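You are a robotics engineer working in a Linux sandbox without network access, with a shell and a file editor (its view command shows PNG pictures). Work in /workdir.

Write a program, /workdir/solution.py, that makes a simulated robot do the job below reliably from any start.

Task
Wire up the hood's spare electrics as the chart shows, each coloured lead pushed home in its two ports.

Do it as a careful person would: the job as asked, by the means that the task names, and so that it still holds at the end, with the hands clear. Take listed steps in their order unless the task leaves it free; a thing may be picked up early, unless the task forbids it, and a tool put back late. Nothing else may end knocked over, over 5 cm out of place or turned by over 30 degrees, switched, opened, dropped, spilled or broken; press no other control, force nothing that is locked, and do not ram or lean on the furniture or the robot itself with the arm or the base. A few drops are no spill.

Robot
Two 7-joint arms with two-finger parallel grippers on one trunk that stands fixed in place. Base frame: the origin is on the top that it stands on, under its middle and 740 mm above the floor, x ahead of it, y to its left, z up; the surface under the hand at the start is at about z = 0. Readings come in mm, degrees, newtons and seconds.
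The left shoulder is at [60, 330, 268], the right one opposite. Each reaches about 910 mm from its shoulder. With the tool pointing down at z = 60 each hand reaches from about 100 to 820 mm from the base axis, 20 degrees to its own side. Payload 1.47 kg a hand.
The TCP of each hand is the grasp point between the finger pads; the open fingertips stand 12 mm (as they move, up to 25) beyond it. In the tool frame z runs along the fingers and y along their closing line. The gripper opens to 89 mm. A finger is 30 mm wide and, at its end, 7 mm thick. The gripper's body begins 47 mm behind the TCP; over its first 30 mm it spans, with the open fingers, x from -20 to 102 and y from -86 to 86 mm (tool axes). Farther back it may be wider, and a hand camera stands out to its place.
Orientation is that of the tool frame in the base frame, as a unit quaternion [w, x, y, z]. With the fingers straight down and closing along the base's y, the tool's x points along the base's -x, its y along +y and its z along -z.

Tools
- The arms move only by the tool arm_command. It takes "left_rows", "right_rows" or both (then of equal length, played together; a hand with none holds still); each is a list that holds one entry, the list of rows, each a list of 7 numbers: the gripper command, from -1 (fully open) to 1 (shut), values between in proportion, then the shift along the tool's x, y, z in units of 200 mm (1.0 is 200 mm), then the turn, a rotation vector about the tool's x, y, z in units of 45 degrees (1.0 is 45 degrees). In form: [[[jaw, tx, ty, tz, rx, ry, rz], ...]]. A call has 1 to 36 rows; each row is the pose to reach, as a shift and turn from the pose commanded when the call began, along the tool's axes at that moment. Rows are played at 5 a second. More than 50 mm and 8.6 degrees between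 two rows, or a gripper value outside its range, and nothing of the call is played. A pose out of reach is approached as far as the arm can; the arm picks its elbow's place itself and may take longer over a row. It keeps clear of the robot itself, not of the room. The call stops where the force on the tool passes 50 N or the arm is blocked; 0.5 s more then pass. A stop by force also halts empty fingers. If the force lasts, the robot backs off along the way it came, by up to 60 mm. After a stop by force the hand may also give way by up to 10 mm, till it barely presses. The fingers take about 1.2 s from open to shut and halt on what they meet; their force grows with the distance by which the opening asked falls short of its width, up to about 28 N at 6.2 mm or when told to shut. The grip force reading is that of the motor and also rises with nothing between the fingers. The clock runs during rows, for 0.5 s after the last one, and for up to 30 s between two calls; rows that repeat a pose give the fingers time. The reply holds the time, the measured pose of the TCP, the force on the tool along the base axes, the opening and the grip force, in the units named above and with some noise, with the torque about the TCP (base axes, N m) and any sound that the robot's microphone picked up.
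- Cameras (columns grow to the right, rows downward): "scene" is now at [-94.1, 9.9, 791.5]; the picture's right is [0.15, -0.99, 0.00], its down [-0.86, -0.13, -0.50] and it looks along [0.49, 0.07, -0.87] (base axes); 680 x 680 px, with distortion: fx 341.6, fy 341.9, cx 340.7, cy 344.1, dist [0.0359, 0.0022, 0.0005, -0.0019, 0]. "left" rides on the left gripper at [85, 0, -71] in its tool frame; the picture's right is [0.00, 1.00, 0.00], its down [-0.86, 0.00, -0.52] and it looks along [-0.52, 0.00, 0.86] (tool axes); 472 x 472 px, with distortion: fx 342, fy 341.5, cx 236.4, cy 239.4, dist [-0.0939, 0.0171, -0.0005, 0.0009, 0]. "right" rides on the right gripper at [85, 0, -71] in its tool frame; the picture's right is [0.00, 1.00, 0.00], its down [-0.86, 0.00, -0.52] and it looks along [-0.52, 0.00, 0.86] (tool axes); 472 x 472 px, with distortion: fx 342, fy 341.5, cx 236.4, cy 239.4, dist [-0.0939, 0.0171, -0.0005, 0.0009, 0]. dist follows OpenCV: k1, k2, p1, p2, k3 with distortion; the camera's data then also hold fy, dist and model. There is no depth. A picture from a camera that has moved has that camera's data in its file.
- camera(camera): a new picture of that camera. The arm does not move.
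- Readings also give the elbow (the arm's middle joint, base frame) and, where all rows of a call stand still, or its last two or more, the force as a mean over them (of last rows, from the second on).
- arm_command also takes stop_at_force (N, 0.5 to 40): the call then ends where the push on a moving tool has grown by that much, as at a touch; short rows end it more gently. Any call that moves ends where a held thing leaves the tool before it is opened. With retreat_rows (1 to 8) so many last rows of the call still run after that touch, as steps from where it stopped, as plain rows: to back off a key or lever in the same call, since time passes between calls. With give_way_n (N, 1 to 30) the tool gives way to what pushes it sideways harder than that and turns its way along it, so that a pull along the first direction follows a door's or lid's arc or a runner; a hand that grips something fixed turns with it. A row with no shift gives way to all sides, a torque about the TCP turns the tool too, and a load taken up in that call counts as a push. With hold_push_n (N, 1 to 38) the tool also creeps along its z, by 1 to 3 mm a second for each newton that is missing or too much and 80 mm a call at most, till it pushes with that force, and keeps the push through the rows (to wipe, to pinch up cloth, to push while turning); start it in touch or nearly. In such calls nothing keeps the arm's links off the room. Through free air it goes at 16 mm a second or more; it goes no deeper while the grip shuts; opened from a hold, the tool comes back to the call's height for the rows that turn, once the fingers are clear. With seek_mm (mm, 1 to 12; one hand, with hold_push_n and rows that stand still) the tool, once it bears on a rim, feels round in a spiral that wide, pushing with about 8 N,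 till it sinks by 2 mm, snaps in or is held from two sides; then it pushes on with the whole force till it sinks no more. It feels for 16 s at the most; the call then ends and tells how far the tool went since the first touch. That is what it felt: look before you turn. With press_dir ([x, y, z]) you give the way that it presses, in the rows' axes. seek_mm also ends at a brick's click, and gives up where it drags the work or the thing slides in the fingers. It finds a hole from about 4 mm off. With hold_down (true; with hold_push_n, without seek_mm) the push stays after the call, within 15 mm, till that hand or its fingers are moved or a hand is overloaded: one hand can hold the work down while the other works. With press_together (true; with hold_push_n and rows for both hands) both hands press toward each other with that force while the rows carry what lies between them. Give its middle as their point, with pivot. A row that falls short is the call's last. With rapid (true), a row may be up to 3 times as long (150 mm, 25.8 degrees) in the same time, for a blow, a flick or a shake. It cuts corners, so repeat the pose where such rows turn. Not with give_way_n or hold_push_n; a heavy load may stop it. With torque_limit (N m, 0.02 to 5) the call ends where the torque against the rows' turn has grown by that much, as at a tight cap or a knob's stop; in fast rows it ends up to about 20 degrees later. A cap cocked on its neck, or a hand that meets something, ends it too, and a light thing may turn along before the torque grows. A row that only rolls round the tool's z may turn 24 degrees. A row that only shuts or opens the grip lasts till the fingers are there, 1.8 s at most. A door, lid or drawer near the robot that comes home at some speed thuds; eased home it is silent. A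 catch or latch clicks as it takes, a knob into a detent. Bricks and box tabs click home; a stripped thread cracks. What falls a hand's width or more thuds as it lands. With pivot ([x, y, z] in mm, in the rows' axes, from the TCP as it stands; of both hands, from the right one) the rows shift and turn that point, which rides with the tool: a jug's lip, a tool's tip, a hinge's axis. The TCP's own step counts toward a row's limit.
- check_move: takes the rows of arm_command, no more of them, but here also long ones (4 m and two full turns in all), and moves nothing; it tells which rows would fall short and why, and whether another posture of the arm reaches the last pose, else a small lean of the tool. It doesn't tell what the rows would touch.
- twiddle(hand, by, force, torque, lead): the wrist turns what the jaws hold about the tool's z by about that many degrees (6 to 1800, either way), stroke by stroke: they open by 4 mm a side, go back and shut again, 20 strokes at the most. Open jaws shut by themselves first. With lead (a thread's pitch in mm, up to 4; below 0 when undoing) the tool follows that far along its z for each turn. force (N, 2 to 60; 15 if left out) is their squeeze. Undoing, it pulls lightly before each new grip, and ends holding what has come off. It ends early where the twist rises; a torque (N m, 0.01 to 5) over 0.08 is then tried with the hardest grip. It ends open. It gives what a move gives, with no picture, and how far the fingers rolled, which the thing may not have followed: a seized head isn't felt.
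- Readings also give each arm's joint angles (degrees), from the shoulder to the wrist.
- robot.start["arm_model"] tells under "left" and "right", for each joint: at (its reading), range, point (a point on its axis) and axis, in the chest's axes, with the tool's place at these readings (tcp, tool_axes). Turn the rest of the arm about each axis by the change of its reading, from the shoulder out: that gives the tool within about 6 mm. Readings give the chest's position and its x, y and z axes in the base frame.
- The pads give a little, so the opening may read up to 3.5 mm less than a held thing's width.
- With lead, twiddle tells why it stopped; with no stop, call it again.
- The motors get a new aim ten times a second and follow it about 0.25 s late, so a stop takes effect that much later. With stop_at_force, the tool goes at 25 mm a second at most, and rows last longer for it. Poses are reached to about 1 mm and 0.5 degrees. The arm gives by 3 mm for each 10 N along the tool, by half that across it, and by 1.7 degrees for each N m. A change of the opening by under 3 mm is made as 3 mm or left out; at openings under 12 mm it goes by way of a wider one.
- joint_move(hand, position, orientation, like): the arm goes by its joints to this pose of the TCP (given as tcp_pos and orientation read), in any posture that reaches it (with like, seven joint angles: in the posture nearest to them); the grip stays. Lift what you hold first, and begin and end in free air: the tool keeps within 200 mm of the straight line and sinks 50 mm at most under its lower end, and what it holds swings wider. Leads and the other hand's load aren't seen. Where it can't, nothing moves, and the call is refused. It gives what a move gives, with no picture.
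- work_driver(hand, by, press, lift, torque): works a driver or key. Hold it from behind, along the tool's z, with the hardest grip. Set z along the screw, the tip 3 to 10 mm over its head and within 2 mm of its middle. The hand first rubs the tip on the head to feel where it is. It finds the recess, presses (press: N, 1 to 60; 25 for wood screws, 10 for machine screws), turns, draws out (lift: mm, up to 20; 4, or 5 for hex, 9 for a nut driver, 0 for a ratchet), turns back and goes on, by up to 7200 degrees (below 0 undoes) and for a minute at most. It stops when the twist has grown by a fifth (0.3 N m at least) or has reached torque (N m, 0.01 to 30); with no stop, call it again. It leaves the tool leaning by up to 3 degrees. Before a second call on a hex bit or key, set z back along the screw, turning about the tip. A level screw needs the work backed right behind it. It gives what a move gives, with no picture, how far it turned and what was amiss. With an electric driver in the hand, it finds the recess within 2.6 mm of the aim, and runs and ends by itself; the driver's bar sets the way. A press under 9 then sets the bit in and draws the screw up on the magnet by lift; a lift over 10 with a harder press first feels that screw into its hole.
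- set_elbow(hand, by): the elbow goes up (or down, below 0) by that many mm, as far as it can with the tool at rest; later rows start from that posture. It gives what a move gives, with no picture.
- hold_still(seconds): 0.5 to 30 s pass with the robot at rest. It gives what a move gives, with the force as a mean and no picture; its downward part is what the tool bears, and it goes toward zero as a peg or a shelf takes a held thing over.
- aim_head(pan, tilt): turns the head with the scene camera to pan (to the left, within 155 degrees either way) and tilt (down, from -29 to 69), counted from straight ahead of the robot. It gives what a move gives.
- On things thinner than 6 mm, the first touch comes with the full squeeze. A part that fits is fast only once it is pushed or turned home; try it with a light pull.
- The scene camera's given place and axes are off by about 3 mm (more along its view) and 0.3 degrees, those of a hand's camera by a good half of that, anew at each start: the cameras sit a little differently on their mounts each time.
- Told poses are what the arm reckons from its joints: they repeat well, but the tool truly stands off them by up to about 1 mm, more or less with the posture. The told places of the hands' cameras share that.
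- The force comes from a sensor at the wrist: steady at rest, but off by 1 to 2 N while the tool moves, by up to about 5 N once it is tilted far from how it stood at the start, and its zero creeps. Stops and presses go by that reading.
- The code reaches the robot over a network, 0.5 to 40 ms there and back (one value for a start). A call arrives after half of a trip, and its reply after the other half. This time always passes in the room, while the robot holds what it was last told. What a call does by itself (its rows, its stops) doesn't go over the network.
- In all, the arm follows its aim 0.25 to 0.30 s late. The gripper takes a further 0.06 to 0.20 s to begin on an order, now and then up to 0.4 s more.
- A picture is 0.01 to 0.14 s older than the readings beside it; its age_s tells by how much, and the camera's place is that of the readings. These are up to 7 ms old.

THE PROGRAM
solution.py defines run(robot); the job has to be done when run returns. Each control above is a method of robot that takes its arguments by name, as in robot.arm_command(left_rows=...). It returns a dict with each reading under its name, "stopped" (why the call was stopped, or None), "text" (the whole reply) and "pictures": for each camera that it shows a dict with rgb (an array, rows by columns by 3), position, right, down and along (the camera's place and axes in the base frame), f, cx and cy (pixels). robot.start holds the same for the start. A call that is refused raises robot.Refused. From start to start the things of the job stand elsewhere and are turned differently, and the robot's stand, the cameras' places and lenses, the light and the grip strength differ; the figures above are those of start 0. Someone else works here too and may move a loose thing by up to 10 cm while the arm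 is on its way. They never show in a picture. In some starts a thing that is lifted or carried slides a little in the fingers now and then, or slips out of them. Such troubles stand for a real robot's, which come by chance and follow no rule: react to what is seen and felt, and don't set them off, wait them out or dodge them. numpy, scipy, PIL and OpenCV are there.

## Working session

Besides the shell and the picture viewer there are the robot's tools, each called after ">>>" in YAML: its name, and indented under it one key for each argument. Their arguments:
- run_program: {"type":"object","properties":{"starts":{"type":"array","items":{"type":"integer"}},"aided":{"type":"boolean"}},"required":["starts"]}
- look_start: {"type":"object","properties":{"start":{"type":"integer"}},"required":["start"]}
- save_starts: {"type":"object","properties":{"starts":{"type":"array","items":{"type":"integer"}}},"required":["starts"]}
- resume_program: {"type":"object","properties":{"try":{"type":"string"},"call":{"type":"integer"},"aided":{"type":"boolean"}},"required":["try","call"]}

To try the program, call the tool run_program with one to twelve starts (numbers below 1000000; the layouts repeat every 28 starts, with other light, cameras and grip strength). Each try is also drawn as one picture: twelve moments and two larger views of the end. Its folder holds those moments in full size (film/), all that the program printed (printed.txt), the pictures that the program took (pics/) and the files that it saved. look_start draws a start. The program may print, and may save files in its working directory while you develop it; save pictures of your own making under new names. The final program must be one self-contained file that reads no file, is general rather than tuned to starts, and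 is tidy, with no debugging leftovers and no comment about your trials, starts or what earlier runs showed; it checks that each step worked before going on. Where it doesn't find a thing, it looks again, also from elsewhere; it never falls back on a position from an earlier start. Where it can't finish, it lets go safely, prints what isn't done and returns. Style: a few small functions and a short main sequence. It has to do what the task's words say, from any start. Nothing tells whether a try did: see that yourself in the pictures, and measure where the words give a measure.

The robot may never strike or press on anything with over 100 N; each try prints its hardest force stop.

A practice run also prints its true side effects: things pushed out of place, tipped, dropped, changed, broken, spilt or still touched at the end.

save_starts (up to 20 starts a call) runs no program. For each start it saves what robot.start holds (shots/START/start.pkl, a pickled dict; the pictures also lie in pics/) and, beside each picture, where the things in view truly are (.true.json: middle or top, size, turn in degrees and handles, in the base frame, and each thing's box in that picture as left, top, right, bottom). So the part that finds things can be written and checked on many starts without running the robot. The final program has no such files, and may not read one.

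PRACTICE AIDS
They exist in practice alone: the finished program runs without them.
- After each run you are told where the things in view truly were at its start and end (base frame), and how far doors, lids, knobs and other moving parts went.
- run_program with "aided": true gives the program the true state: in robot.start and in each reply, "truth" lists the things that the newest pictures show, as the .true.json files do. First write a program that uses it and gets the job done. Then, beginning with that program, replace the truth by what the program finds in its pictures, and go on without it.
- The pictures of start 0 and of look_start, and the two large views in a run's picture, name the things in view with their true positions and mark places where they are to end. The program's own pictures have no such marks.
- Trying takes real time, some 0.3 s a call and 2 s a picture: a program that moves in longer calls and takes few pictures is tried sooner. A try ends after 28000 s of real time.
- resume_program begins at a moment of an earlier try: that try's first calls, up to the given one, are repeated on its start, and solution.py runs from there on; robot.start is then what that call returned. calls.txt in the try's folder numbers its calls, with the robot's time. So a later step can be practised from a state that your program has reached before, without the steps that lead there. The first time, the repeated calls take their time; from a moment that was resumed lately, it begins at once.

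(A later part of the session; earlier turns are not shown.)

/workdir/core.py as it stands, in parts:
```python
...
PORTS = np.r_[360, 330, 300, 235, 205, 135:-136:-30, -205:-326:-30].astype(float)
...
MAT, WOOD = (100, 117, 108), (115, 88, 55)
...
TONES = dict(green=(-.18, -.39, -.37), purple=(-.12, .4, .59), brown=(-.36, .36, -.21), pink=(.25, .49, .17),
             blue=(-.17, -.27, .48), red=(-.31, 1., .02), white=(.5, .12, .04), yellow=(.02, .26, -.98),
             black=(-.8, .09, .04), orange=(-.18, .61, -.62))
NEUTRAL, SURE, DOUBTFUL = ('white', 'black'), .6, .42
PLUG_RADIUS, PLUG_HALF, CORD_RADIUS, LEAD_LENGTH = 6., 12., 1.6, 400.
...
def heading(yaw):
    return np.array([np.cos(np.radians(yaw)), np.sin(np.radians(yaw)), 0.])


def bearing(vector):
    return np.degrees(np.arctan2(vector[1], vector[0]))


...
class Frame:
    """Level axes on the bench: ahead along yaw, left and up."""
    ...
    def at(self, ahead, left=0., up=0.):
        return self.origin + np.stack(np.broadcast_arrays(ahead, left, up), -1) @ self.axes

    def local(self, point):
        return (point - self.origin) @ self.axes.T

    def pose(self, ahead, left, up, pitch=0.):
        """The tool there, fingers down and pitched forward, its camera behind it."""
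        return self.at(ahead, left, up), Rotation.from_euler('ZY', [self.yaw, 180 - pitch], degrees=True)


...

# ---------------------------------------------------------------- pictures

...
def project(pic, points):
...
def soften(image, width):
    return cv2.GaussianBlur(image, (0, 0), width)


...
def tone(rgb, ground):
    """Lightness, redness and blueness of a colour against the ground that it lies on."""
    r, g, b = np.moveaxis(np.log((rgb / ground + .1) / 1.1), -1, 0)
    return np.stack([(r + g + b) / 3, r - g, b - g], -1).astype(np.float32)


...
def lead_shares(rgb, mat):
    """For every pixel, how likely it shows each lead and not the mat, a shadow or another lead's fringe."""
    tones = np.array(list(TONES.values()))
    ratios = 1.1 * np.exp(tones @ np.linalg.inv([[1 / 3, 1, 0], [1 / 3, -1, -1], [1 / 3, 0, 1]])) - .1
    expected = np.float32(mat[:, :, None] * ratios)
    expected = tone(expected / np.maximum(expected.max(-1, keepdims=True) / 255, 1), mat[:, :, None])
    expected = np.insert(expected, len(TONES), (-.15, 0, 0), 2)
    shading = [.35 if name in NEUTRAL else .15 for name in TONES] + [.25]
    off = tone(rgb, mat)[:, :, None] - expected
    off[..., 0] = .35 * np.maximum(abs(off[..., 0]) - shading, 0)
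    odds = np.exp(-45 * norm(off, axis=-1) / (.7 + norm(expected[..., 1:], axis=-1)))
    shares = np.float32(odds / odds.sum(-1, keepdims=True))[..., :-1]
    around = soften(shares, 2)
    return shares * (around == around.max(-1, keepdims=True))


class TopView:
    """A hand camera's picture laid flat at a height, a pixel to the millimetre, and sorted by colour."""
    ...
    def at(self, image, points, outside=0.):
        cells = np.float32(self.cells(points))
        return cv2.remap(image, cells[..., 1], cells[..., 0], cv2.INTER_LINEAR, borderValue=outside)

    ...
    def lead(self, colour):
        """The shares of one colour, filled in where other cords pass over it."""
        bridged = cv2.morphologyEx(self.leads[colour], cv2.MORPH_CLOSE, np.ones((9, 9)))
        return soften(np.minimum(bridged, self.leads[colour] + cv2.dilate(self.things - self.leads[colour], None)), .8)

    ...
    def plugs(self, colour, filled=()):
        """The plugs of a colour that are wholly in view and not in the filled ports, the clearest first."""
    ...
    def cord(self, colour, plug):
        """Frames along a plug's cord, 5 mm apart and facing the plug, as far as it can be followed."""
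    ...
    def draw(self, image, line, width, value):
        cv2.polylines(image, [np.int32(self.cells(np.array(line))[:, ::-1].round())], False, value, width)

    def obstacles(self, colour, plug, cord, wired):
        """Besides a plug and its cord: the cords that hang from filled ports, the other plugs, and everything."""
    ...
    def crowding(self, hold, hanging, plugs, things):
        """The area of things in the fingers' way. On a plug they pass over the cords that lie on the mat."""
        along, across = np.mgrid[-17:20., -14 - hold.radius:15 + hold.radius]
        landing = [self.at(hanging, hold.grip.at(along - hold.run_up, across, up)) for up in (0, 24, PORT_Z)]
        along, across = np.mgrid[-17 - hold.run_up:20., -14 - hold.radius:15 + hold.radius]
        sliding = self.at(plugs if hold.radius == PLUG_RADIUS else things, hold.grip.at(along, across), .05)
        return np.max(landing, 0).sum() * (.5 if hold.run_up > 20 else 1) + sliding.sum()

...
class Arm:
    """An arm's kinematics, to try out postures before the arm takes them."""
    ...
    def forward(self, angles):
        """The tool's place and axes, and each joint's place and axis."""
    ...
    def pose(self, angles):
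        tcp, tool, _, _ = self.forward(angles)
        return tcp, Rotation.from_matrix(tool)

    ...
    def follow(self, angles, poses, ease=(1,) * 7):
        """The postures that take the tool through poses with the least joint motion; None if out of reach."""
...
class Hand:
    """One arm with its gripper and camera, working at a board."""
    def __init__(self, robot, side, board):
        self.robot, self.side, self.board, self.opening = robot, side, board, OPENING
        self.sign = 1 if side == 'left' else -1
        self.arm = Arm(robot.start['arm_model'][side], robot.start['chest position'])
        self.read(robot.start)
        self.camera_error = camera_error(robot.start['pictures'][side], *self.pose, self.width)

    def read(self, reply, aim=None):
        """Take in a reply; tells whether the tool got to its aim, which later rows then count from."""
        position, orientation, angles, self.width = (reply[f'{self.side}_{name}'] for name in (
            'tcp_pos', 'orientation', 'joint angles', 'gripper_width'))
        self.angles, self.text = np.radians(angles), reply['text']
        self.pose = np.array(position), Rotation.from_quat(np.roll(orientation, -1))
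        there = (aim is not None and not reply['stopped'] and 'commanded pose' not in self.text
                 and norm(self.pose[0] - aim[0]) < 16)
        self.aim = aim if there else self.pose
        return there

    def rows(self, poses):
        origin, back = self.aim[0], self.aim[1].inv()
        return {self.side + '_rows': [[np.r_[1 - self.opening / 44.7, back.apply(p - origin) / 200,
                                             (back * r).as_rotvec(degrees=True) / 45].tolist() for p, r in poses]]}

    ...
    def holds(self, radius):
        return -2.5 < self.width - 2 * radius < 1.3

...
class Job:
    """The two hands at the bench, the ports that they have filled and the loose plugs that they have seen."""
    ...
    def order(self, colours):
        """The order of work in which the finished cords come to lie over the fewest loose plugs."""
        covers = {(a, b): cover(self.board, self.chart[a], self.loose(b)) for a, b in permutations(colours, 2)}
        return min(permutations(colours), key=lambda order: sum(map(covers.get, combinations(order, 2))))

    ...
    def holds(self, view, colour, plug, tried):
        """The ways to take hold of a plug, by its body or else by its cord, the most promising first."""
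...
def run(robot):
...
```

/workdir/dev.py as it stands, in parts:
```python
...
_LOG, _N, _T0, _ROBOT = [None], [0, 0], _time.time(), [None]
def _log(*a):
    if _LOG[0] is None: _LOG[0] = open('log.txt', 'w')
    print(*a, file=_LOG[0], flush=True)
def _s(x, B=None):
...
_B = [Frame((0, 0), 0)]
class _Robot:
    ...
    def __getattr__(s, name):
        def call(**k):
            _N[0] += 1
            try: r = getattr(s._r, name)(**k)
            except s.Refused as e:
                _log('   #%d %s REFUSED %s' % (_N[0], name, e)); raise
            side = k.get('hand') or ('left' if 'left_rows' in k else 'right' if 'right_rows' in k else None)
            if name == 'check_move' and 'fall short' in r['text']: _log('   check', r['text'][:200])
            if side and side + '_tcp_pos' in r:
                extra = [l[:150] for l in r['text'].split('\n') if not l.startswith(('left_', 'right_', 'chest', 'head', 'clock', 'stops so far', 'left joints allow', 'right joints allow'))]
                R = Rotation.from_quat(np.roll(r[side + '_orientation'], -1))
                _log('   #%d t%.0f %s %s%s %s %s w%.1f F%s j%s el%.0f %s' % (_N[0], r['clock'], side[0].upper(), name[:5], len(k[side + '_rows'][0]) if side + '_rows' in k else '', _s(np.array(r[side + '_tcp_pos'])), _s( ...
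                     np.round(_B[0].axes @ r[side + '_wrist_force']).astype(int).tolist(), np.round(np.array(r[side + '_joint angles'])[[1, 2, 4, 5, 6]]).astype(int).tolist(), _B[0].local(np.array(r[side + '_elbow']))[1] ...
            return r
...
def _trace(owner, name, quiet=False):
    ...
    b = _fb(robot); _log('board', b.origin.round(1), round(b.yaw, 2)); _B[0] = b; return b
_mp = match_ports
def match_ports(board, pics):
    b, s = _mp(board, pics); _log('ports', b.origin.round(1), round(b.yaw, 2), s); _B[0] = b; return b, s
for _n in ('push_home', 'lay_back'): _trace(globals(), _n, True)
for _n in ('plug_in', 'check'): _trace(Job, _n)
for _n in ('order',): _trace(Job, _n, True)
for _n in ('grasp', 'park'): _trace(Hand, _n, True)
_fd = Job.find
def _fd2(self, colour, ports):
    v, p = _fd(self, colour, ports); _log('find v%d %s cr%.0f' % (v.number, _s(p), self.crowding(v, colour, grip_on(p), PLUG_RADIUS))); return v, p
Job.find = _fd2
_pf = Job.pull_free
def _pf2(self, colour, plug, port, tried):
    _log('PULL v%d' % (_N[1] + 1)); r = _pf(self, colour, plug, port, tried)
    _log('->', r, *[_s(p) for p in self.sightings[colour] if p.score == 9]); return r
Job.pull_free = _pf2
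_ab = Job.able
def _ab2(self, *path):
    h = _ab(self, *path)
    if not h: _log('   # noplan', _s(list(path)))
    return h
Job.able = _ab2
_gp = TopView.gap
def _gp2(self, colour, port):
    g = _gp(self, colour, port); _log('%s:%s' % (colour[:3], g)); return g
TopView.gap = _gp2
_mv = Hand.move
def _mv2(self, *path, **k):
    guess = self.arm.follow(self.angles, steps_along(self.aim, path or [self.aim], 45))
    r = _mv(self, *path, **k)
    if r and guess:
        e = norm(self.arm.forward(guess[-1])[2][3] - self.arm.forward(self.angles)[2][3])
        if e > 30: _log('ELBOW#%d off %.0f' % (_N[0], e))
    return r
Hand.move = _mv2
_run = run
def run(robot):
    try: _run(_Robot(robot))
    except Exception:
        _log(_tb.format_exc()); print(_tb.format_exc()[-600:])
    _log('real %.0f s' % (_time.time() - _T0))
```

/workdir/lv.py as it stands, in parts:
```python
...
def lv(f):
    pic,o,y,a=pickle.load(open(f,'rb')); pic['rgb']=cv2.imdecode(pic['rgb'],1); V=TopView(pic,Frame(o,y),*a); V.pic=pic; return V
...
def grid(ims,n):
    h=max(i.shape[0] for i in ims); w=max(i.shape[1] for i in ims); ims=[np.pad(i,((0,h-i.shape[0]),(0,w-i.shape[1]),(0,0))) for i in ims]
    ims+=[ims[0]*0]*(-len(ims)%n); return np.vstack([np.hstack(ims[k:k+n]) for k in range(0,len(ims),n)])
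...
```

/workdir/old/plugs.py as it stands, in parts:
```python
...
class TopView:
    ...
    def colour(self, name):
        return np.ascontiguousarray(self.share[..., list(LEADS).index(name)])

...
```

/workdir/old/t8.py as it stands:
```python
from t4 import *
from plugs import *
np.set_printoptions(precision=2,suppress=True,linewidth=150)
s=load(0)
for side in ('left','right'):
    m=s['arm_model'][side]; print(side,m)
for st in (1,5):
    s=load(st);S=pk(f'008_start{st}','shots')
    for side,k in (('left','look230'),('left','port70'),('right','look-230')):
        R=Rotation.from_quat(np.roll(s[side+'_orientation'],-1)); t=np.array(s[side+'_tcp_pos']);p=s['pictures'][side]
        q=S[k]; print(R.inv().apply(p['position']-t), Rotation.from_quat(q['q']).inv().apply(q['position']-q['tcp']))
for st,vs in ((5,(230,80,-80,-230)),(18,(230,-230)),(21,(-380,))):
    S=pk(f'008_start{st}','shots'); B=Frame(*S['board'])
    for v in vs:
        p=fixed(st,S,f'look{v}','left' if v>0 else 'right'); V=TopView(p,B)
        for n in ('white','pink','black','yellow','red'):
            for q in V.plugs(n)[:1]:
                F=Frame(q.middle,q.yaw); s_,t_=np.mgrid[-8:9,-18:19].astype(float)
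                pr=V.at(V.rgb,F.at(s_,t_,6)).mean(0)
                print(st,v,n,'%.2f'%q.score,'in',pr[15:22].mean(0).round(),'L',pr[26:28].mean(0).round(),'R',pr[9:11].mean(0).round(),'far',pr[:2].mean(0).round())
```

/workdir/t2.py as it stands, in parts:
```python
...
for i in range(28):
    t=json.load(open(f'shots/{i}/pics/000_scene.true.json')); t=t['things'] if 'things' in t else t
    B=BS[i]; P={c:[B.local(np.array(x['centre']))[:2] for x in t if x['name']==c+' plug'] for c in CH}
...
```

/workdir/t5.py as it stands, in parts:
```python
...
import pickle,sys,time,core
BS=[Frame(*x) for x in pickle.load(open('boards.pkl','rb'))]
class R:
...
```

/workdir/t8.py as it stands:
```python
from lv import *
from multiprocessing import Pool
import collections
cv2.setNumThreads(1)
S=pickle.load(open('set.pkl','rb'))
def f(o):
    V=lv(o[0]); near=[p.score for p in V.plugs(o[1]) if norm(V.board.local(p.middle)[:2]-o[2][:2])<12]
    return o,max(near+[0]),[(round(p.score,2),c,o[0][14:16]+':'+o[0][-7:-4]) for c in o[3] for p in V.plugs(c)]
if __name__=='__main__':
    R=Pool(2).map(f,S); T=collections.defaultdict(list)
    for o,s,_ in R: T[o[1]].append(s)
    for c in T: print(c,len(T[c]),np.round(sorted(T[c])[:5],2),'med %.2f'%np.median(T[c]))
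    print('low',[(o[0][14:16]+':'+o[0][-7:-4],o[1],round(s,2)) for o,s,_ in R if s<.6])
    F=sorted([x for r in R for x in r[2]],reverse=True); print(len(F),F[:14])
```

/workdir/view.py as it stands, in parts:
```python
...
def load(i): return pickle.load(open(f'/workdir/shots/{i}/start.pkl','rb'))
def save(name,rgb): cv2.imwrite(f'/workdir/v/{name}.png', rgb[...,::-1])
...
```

View /workdir/v/a.png

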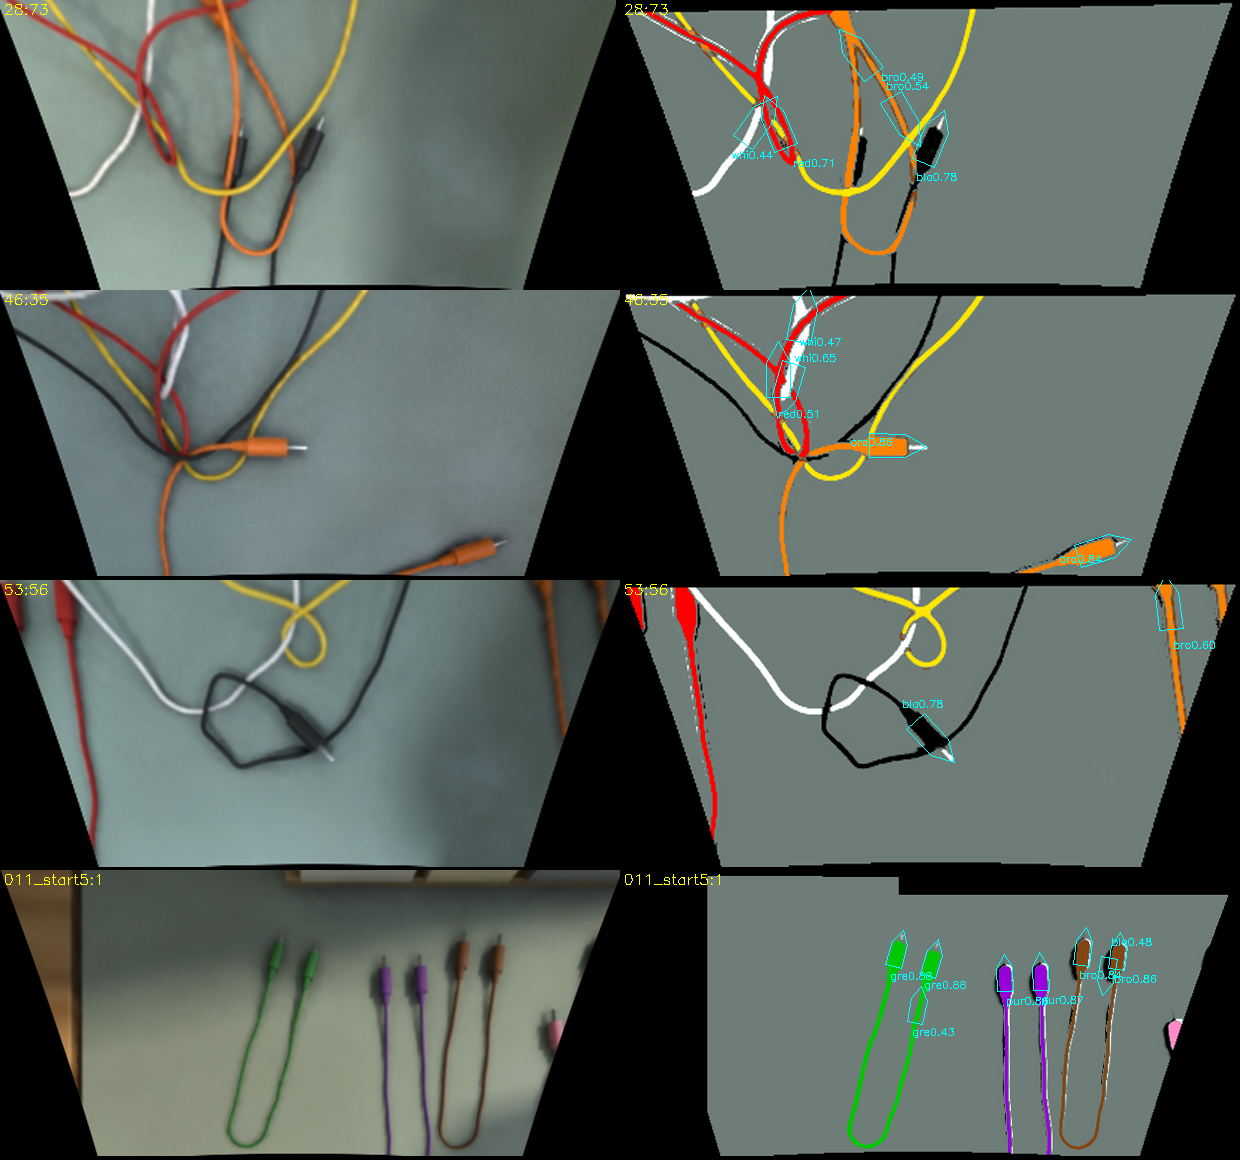

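```bash
cd /workdir && python - <<'E'
s=open('core.py').read()
s=s.replace("""    off = tone(rgb, mat)[:, :, None] - expected
""","""    seen = tone(rgb, mat)[:, :, None]
    off = seen - expected
""").replace("    around = soften(shares, 2)\n","    around = soften(shares * norm(seen * np.float32((.5, 1, 1)), axis=-1) ** 2, 1.5)\n")
open('core.py','w').write(s)
d=open('dev.py').read()
i=d.index("_mp = match_ports"); j=d.index("_mv = Hand.move")
d=d[:i]+'''_mp = match_ports
def match_ports(board, pics, turn):
    b, s = _mp(board, pics, turn); _log('ports', b.origin.round(1), round(b.yaw, 2), round(s, 2)); _B[0] = b if turn else _B[0]; return b, s
def _h(h): return '%s%.0f+%.0f' % ('B' if h.radius > 3 else 'C', h.behind, h.run_up) if h else None
for _n in ('plug_in', 'check'): _trace(Job, _n)
for _n in ('order', 'press_again'): _trace(Job, _n, True)
for _n in ('park',): _trace(Hand, _n, True)
_ph = push_home
def push_home(hand, port, *a):
    n = _N[0]; r = _ph(hand, port, *a); _log('push%.0f%s%s' % (port, '+' if r else '-', '' if _N[0] - n < 3 else '(seek#%d)' % _N[0])); return r
_gr = Hand.grasp
def _gr2(self, landing, pose, radius):
    n = _N[0]; r = _gr(self, landing, pose, radius)
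    _log('%sgrasp%s' % (self.side[0], '+' if r else '-#%d' % (n + 2))); return r
Hand.grasp = _gr2
_fe = Hand.feel
def _fe2(self, *path, force=10, pace=10):
    r = _fe(self, *path, force=force, pace=pace)
    if not r and force in (5, 8, 10): _log('STOP%d#%d' % (force, _N[0]))
    return r
Hand.feel = _fe2
_fd = Job.find
def _fd2(self, colour, tried):
    v, p, port = _fd(self, colour, tried); _log('find v%d %s' % (v.number, _s(p))); return v, p, port
Job.find = _fd2
_hl, _CR = Job.holds, {}
def _hl2(self, view, colour, plug, tried):
    r = _hl(self, view, colour, plug, tried)
    ob = view.obstacles(colour, plug, view.cord(colour, plug), [n for n in TONES if self.filled[n]])
    _CR.clear(); _CR.update({_h(h): view.crowding(h, *ob) for h in r}); _log('   # holds', ' '.join('%s:%.0f' % x for x in _CR.items())); return r
Job.holds = _hl2
_in = insert
def insert(hand, hold, *a):
    if hold.run_up or _CR[_h(hold)] > 9: _log('%s:%.0f' % (_h(hold), _CR[_h(hold)]))
    return _in(hand, hold, *a)
_pf = Job.pull_free
def _pf2(self, colour, holds, places):
    _log('PULL v%d n%d' % (_N[1], len(places))); r = _pf(self, colour, holds, places)
    _log('%s:%.0f ->' % (_h(r), _CR.get(_h(r), -1)), *[_s(p) for p in self.sightings[colour] if p.score == 1]); return r
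Job.pull_free = _pf2
_gp = TopView.gap
def _gp2(self, colour, port):
    g = _gp(self, colour, port); _log('%s:%s' % (colour[:3], g)); return g
TopView.gap = _gp2
'''+d[j:]
d=d.replace("if e > 30:","if e > 70:").replace("[[1, 2, 4, 5, 6]]","[1:]").replace("_log('   check', r['text'][:200])","_log('CHECK#%d' % _N[0]); _log('   # check', r['text'][:300])")
open('dev.py','w').write(d)
E
cat > sum.sh <<'E'
grep -v '^   #' $1/log.txt | sed 's/< plug_in = None//; s/> plug_in /\n>/; s/< park \(l\|r\).*/park\1/; s/< order.*=/\n>order/; s/Plug//g; s/\.00//g; s/ = True/+/; s/ = \(False\|None\)/-/; s/find //; s/< press_again /press/' | tr '\n' ' ' | sed 's/ >/\n>/g; s/  */ /g' | awk -v all=$3 '/^> (green|purple|brown|pink|blue|red|white|yellow|black|orange) v[0-9]* \([^)]*\) .grasp\+ push[-0-9]*\+ *$/ && all=="" {n++; next} {print} END {print n " plain"}' | cut -c1-${2:-700}; grep -h 'leant\|its limit\|blocked\|REFUSED\|thud' $1/log.txt | cut -c1-250 | head -5; grep -o ' t[0-9]* ' $1/log.txt | tail -1
E
cat > t9.py <<'E'
from lv import *
S=pickle.load(open('set.pkl','rb')); ims=[]
for a in sys.argv[1:]:
    r,n=a.split(':'); f=f'runs/012_start{r}/view{int(n):03d}.pkl'; o=[o for o in S if o[0]==f][0]; V=lv(f); c=o[1]
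    J=Job.__new__(Job); J.board=V.board; J.filled={k:[999]*(k in o[3]) for k in TONES}; J.filled[c]=[999]
    p=min(V.plugs(c),key=lambda p:norm(V.board.local(p.middle)[:2]-o[2][:2])); H=J.holds(V,c,p,[]); cord=V.cord(c,p)
    ob=V.obstacles(c,p,cord,[k for k in TONES if J.filled[k]])
    print(a,c,' '.join('%s%.0f+%.0f:%.0f'%('B' if h.radius>3 else 'C',h.behind,h.run_up,V.crowding(h,*ob)) for h in H[:7]))
    h=H[0]; w=14+h.radius
    ims+=draw(V,1.3,[h.grip.at(np.array([-17,20,20,-17,-17])-h.run_up,np.array([w,w,-w,-w,w])),[f.origin for f in cord]],both=False,title=a)
save('a',grid(ims,3))
E
python t9.py 28:15 28:48 28:73 28:76 46:35 46:12 46:24 46:28 46:32 53:44 34:30 29:30;python t8.py | sed 's/np.float64//g'
```

```text
28:15 purple B7+48:1 B7+60:2 B7+72:2 B7+36:13 B7+84:11 B7+96:35 B7+108:60
28:48 orange B7+24:25 B7+36:57 B7+108:74 B7+48:100 B7+120:98 B7+60:124 B7+96:132
28:73 black B7+60:41 B7+48:47 B7+72:75 B7+108:72 B7+96:88 B7+84:93 B7+120:86
28:76 black B7+48:13 B7+36:23 B7+60:19 B7+24:29 B7+108:67 C44+0:2 C54+0:2
46:35 orange B7+108:4 B7+120:2 B7+96:49 B7+84:122 B7+24:224 B7+72:274 B7+36:323
46:12 blue B7+96:150 B7+108:157 B7+84:167 B7+120:168 B7+48:204 B7+36:214 B7+72:212
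46:24 white B7+24:2 B7+36:2 B7+48:2 B7+60:2 B7+72:2 B7+84:5 B7+96:19
46:28 red B7+120:63 B7+0:94 B7+96:72 B7+108:81 B7+24:113 B7+36:151 B7+84:189
46:32 black B7+24:2 B7+36:2 B7+48:2 B7+60:2 B7+72:8 B7+84:33 B7+96:57
53:44 black B7+72:2 B7+84:4 B7+60:19 B7+96:14 B7+108:33 B7+120:58 B7+48:88
34:30 white B7+72:85 B7+60:174 B7+24:186 B7+120:198 B7+84:212 B7+36:241 B7+48:269
29:30 white B7+48:2 B7+60:2 B7+72:2 B7+36:22 B7+84:11 B7+96:34 B7+108:58
brown 16 [0.75 0.77 0.85 0.86 0.86] med 0.86
blue 15 [0.8  0.84 0.88 0.88 0.88] med 0.88
pink 20 [0.46 0.49 0.85 0.85 0.86] med 0.88
purple 19 [0.76 0.76 0.78 0.8  0.86] med 0.87
green 13 [0.86 0.87 0.89 0.89 0.89] med 0.90
yellow 12 [0.82 0.83 0.84 0.84 0.84] med 0.85
white 15 [0.6  0.63 0.71 0.83 0.85] med 0.86
red 26 [0.43 0.43 0.59 0.59 0.61] med 0.83
orange 15 [0.65 0.66 0.76 0.81 0.83] med 0.84
black 20 [0.69 0.74 0.74 0.76 0.77] med 0.81
low [('28:032', 'red', (0.59)), ('29:012', 'pink', (0.49)), ('29:013', 'pink', (0.46)), ('31:039', 'red', (0.43)), ('31:050', 'red', (0.43)), ('46:028', 'red', (0.59))]
140 [((0.89), 'purple', '46:030'), ((0.89), 'purple', '46:016'), ((0.65), 'red', '28:073'), ((0.64), 'red', '28:046'), ((0.54), 'brown', '34:037'), ((0.52), 'purple', '46:014'), ((0.52), 'purple', '34:021'), ((0.52), 'purple', '31:018'), ((0.52), 'brown', '34:018'), ((0.51), 'purple', '31:018'), ((0.51), 'blue', '46:017'), ((0.5), 'purple', '31:017'), ((0.5), 'pink', '29:035'), ((0.5), 'pink', '29:022')]
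```

View /workdir/v/a.png

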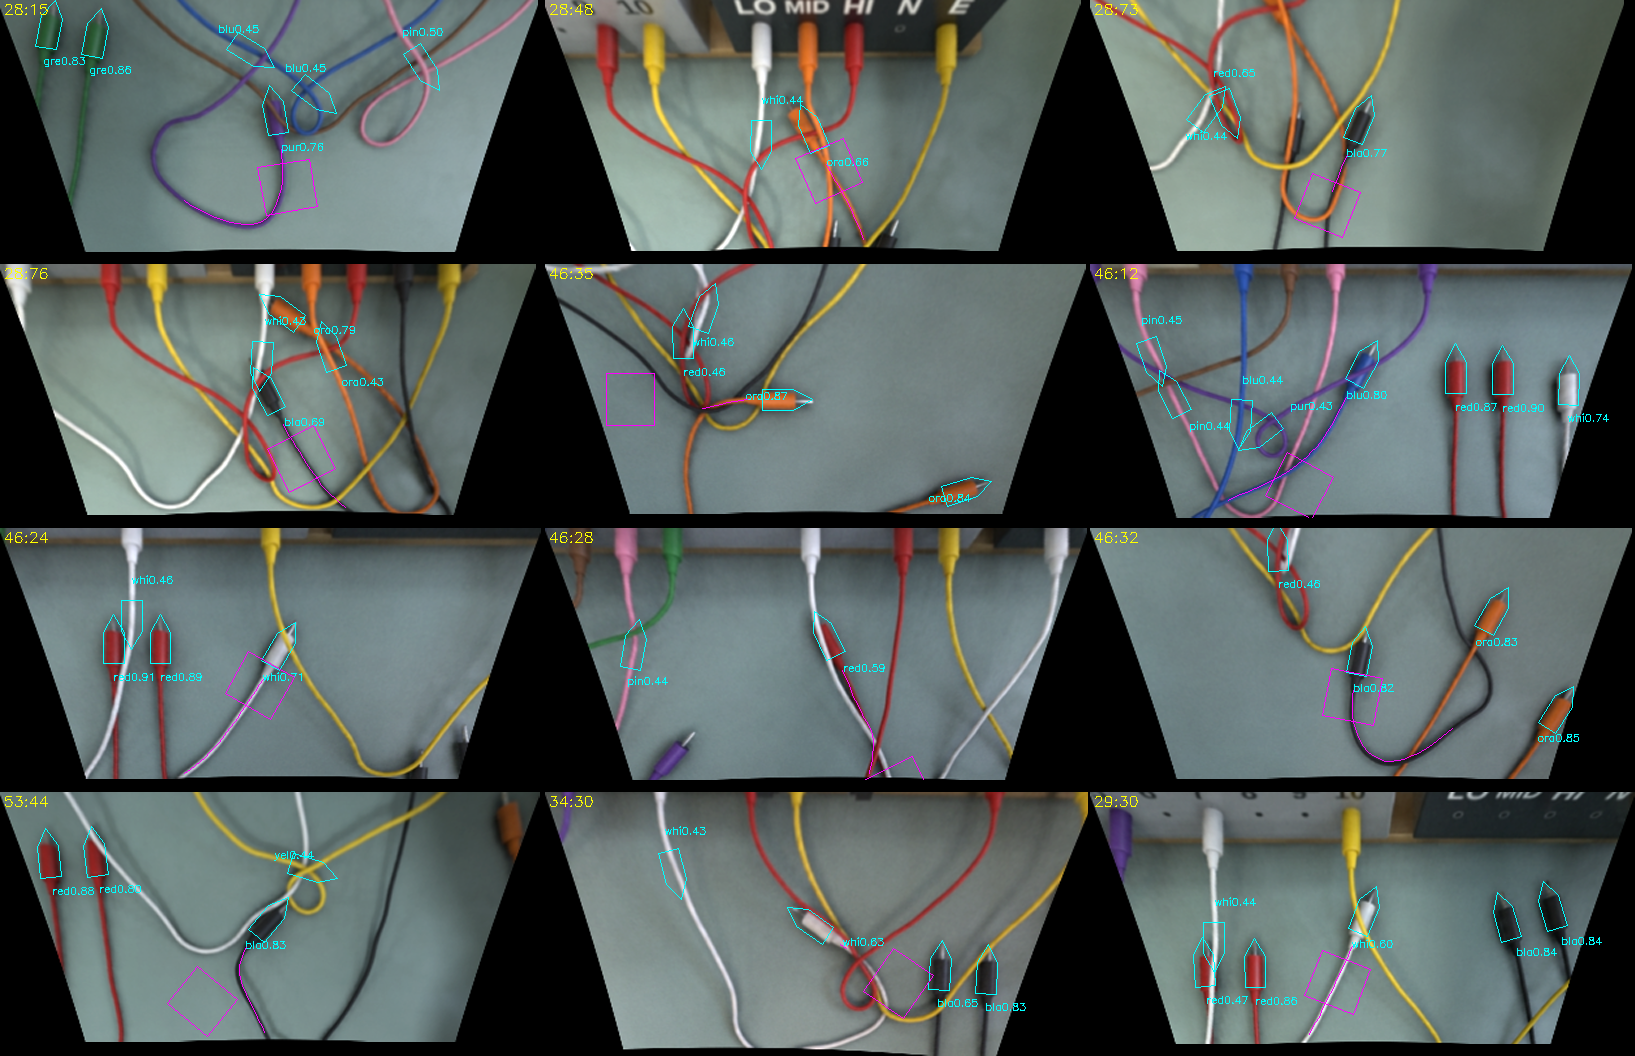

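```bash
cd /workdir && python - <<'E'
s=open('core.py').read()
s=s.replace("('white', 'black'), .6, .42","('white', 'black'), .6, .48").replace("cv2.MORPH_CLOSE, np.ones((9, 9)))","cv2.MORPH_CLOSE, np.ones((11, 11)))")
s=s.replace("""        sliding = self.at(plugs if hold.radius == PLUG_RADIUS else things, hold.grip.at(along, across), .05)
""","""        low = plugs + hanging / 10 if hold.radius == PLUG_RADIUS else things
        sliding = self.at(low + np.float32(~self.known) / 15, hold.grip.at(along, across), 1 / 15)
""")
open('core.py','w').write(s)
E
cat > mock.py <<'E'
# kinematic mock: python mock.py START  -> /tmp/mock/log.txt
import os,sys,json,pickle,numpy as np,cv2
from view import load
i=int(sys.argv[1]); src=open('core.py').read()+open('dev.py').read()
BS=pickle.load(open('boards.pkl','rb')); T=json.load(open(f'shots/{i}/pics/000_scene.true.json'))['things']
os.makedirs(f'/tmp/mock{i}',exist_ok=True); os.chdir(f'/tmp/mock{i}')
exec(compile(src,'sol','exec'))
B=Frame(*BS[i%28]); rng=np.random.default_rng(i)
CH=dict(blue=[330,135],brown=[360,105],pink=[205,75],green=[300,45],purple=[235,15],orange=[-15,-235],white=[-45,-205],black=[-75,-295],red=[-105,-265],yellow=[-135,-325])
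match_chart=lambda p,b:CH; _mp=lambda b,p,t:(B,1); _fb=lambda r:B; camera_error=lambda *a:np.zeros(3)
P=[dict(c=t['name'].split()[0],p=np.array(t['centre'])-heading(t['yaw']-90),y=t['yaw']-90,port=None) for t in T if 'plug' in t['name']]
for k,c in enumerate(list(TONES)[5:]):
    a=rng.uniform(-160,-42)
    for d in (0,36): P.append(dict(c=c,p=B.at(a,-10-78*k-d,6),y=B.yaw+rng.uniform(-15,15),port=None))
RAT=1.1*np.exp(np.array(list(TONES.values()))@np.linalg.inv([[1/3,1,0],[1/3,-1,-1],[1/3,0,1]]))-.1
COL={c:np.clip(r*MAT,0,255).tolist() for c,r in zip(TONES,RAT)}
class R:
    class Refused(Exception): pass
    def __init__(s):
        s.start=load(i); s.t=0; s.S={}; s.held=None
        for d in ('left','right'):
            A=Arm(s.start['arm_model'][d],s.start['chest position']); q=np.radians(s.start[d+'_joint angles']); s.S[d]=dict(A=A,q=q,pose=A.pose(q),w=88.8)
    def reply(s,text=''):
        r=dict(text=text,stopped=None,clock=s.t)
        for d,h in s.S.items():
            r.update({d+'_tcp_pos':h['pose'][0].tolist(),d+'_orientation':np.roll(h['pose'][1].as_quat(),1).tolist(),d+'_joint angles':np.degrees(h['q']).tolist(),d+'_gripper_width':h['w'],d+'_wrist_force':[0,0,0],d+'_elbow':h['A'].forward(h['q'])[2][3].tolist()})
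        return r
    def check_move(s,**k):
        assert len(next(iter(k.values()))[0])<=36; return dict(text='every row is in reach')
    def joint_move(s,hand,position,orientation,like):
        h=s.S[hand]; h['q']=np.radians(like); h['pose']=np.array(position),Rotation.from_quat(np.roll(orientation,-1)); s.t+=2.5; return s.reply()
    def arm_command(s,**k):
        d='left' if 'left_rows' in k else 'right'; h=s.S[d]; rows=np.array(k[d+'_rows'][0]); p0,r0=h['pose']; text=''
        assert len(rows)<=36 and norm(np.diff(np.vstack([np.zeros(7),rows])[:,1:4],axis=0),axis=1).max()*200<50
        poses=[(p0+r0.apply(r[1:4]*200),r0*Rotation.from_rotvec(r[4:]*45,degrees=True)) for r in rows]
        q=h['A'].follow(h['q'],poses)
        if not q: return s.reply('fell short; the commanded pose')
        h['q']=q[-1]; h['pose']=poses[-1]; s.t+=.5+len(rows)*.2; w=44.7*(1-rows[-1,0]); F=Frame(poses[-1][0],bearing(poses[-1][1].apply((-1,0,0))))
        if w<1 and not s.held:
            h['w']=0
            for x in P:
                l=F.local(x['p'])
                if abs(l[1])<6 and -5<l[0]<140 and abs(poses[-1][0][2]-22-x['p'][2])<8 and rng.random()>.15: s.held=x,l[0]; h['w']=12 if l[0]<25 else 2.8; break
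        elif w>1:
            if s.held and s.held[0]['port'] is None: s.held[0]['p'][2]=6
            s.held=None; h['w']=w
        if s.held and s.held[0]['port'] is None:
            x=s.held[0]; x['p']=F.at(s.held[1],0,poses[-1][0][2]-22); x['y']=F.yaw; l=B.local(x['p'])
            if l[0]>-12 and l[2]>30 and rng.random()>.1:
                x['port']=PORTS[abs(PORTS-l[1]).argmin()]; x['p']=B.at(-12-3*(rng.random()<.1),x['port'],42); text='heard: snap'
            if l[0]>-12 and l[2]>30: h['pose']=B.at(-18,l[1],poses[-1][0][2]),poses[-1][1]; text+=' commanded pose'
        return s.reply(text)
    def camera(s,camera):
        p,r=s.S[camera]['pose']; pic=dict(s.start['pictures'][camera],position=p+r.apply((85,0,-71)),right=r.apply((0,1,0)),down=r.apply((-.857,0,-.515)),along=r.apply((-.515,0,.857)))
        im=np.zeros((472,472,3),np.uint8)+np.uint8(MAT)
        for x in sorted(P,key=lambda x:x['p'][2]):
            F=Frame(x['p'],x['y']); z=x['p'][2]
            for pts in (F.at(*np.array([(12,6),(-12,6),(-13,4.3),(-24,2),(-24,-2),(-13,-4.3),(-12,-6),(12,-6)]).T,z),): cv2.fillPoly(im,[np.int32(project(pic,pts)*8)],COL[x['c']],shift=3)
            end=F.at(-160,0,2) if x['port'] is None else B.at(-140,np.mean(CH[x['c']]),20)
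            cv2.polylines(im,[np.int32(project(pic,np.linspace(F.at(-24 if x['port'] is None else -45,0,z),end,9))*8)],False,COL[x['c']],3,shift=3)
            cv2.polylines(im,[np.int32(project(pic,F.at([-24,-45],0,z))*8)],False,COL[x['c']],3,shift=3)
        return dict(pictures={camera:dict(pic,rgb=cv2.blur(im,(2,2)))})
cv2.setNumThreads(1); run(R())
E
(timeout 570 python mock.py 8 > /tmp/m8.txt 2>&1 &); timeout 570 python mock.py 1; sleep 20; cat /tmp/m8.txt; for i in 1 8; do sh sum.sh /tmp/mock$i 500; done
```

```text
no loose black plug was found
no loose black plug was found
no loose black plug was found
Not wired: black
board [419.8 -35.7 0. ] 0.22 parkl parkr ports [419.8 -35.7 0. ] 0.22 1 parkl ports [419.8 -35.7 0. ] 0.22 1 parkr 
>order (brown blue pink purple green) 
> brown v4 (-129,207 y19 s0.86) B7+24:7 lgrasp+ push360+ 
> blue v6 (-76,13 y-6 s0.92) B7+0:56 lgrasp+ push330+ 
> pink v8 (-89,127 y-4 s0.80) B7+72:16 lgrasp+ push205+ 
> purple v10 (-65,289 y-4 s0.88) B7+72:36 lgrasp-#159 v11 (-66,289 y-4 s0.87) B7+84:36 lgrasp+ push15+ 
> green v13 (-61,429 y-9 s0.91) lgrasp+ push45+ parkl 
>order (yellow white black red orange) 
> white v19 (-47,-124 y-2 s0.91) PULL v20 n35 rgrasp-#278 C44+0:1 -> v21 (-47,-124 y-2 s0.91) PULL v22 n35 rgrasp+ C104+0:33 -> (-125,-154 y0 s1) v23 (-125,-153 y0 s0.92) rgrasp+ push-205+ 
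> black v24 (-157,-280 y0 s0.87) rgrasp+ push-295-(seek#332) v25 (-157,-244 y8 s0.87) rgrasp+ push-295+ 
> black parkr parkl < plug_in STUCK no loose black plug was found 
> check yel:-1.5 bla:-1.5 red:-1.5 ora:-0.5 whi:-0.5 yel:-1.5 red:-2.25 bla:None whi:-0.5 ora:-2.25 rgrasp+ press -45 1.38+ pur:1.5 gre:-1.25 pin:-1.5 bro:-1.5 blu:-1.25 rgrasp+ press 15 2.75+ parkr pin:-1.5 pur:-1.5 gre:-1.25 blu:-0.5 bro:-1.5 < check- 
>order () parkl 
>order (black) 
> black parkr parkl < plug_in STUCK no loose black plug was found
> check yel:-1.5 bla:-1.5 red:-1.5 ora:-0.5 whi:-0.5 yel:-1.5 red:-2.25 bla:None whi:-0.5 ora:-2.25 rgrasp+ press -45 1.38+ pur:1.5 gre:-1.25 pin:-1.5 bro:-1.5 blu:-1.25 rgrasp+ press 15 2.75+ parkr pin:-1.5 pur:-1.5 gre:-1.25 blu:-0.5 bro:-1.5 < check- 
>order () parkl 
>order (black) 
> black parkr parkl < plug_in STUCK no loose black plug was found
> check yel:-1.5 bla:-1.5 red:-1.5 ora:-0.5 whi:-0.5 yel:-1.5 red:-2.25 bla:None whi:-0.5 ora:-2.25 rgrasp+ press -45 1.38+ pur:1.5 gre:-1.25 pin:-1.5 bro:-1.5 blu:-1.25 rgrasp+ press 15 2.75+ parkr pin:-1.5 pur:-1.5 gre:-1.25 blu:-0.5 bro:-1.5 < check- parkl real 63 s 
12 plain
 t986 
board [389.9 -10.5 0. ] 45.02 parkl parkr ports [389.9 -10.5 0. ] 45.02 1 parkl ports [389.9 -10.5 0. ] 45.02 1 parkr 
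>order (purple blue brown pink green) 
> purple v3 (-81,275 y-21 s0.89) parkl rgrasp+ push235+ 
> purple parkr v4 (-68,308 y-21 s0.90) PULL v5 n4 None:-1 -> v6 (-68,308 y-21 s0.90) PULL v7 n4 None:-1 -> v8 (-68,308 y-21 s0.89) PULL v9 n4 None:-1 -> v10 (-68,308 y-21 s0.90) PULL v11 n4 None:-1 -> v12 (-68,308 y-21 s0.90) PULL v13 n4 None:-1 -> v14 (-68,308 y-21 s0.89) PULL v15 n4 None:-1 -> v16 (-68,308 y-21 s0.90) PULL v17 n4 None:-1 -> v18 (-68,308 y-21 s0.90) PULL v19 n4 None:-1 -> v20 (-68,308 y-21 s0.89) PULL v21 n4 None:-1 -> v22 (-68,308 y-21 s0.90) PULL v23 n4 None:-1 -> < plug_in S
> brown v26 (-101,169 y2 s0.86) B7+36:24 lgrasp-#217 v27 (-101,169 y3 s0.86) B7+60:22 lgrasp+ push105+ 
> brown v28 (-104,204 y6 s0.81) B7+60:26 lgrasp+ push360+ 
> pink 
2 plain
 t366 
```

```bash
cd /workdir && ls && wc -l core.py dev.py mock.py
```

```text
boards.pkl
build.sh
core.py
dbg.py
dev.py
exp.py
lay.py
lv.py
mkset.py
mock.py
old
pics
runs
set.pkl
shots
solution.py
start0
sum.sh
t1.py
t2.py
t3.py
t4.py
t5.py
t6.py
t7.py
t8.py
t9.py
v
view.py
  920 core.py
  118 dev.py
   63 mock.py
 1101 total
```

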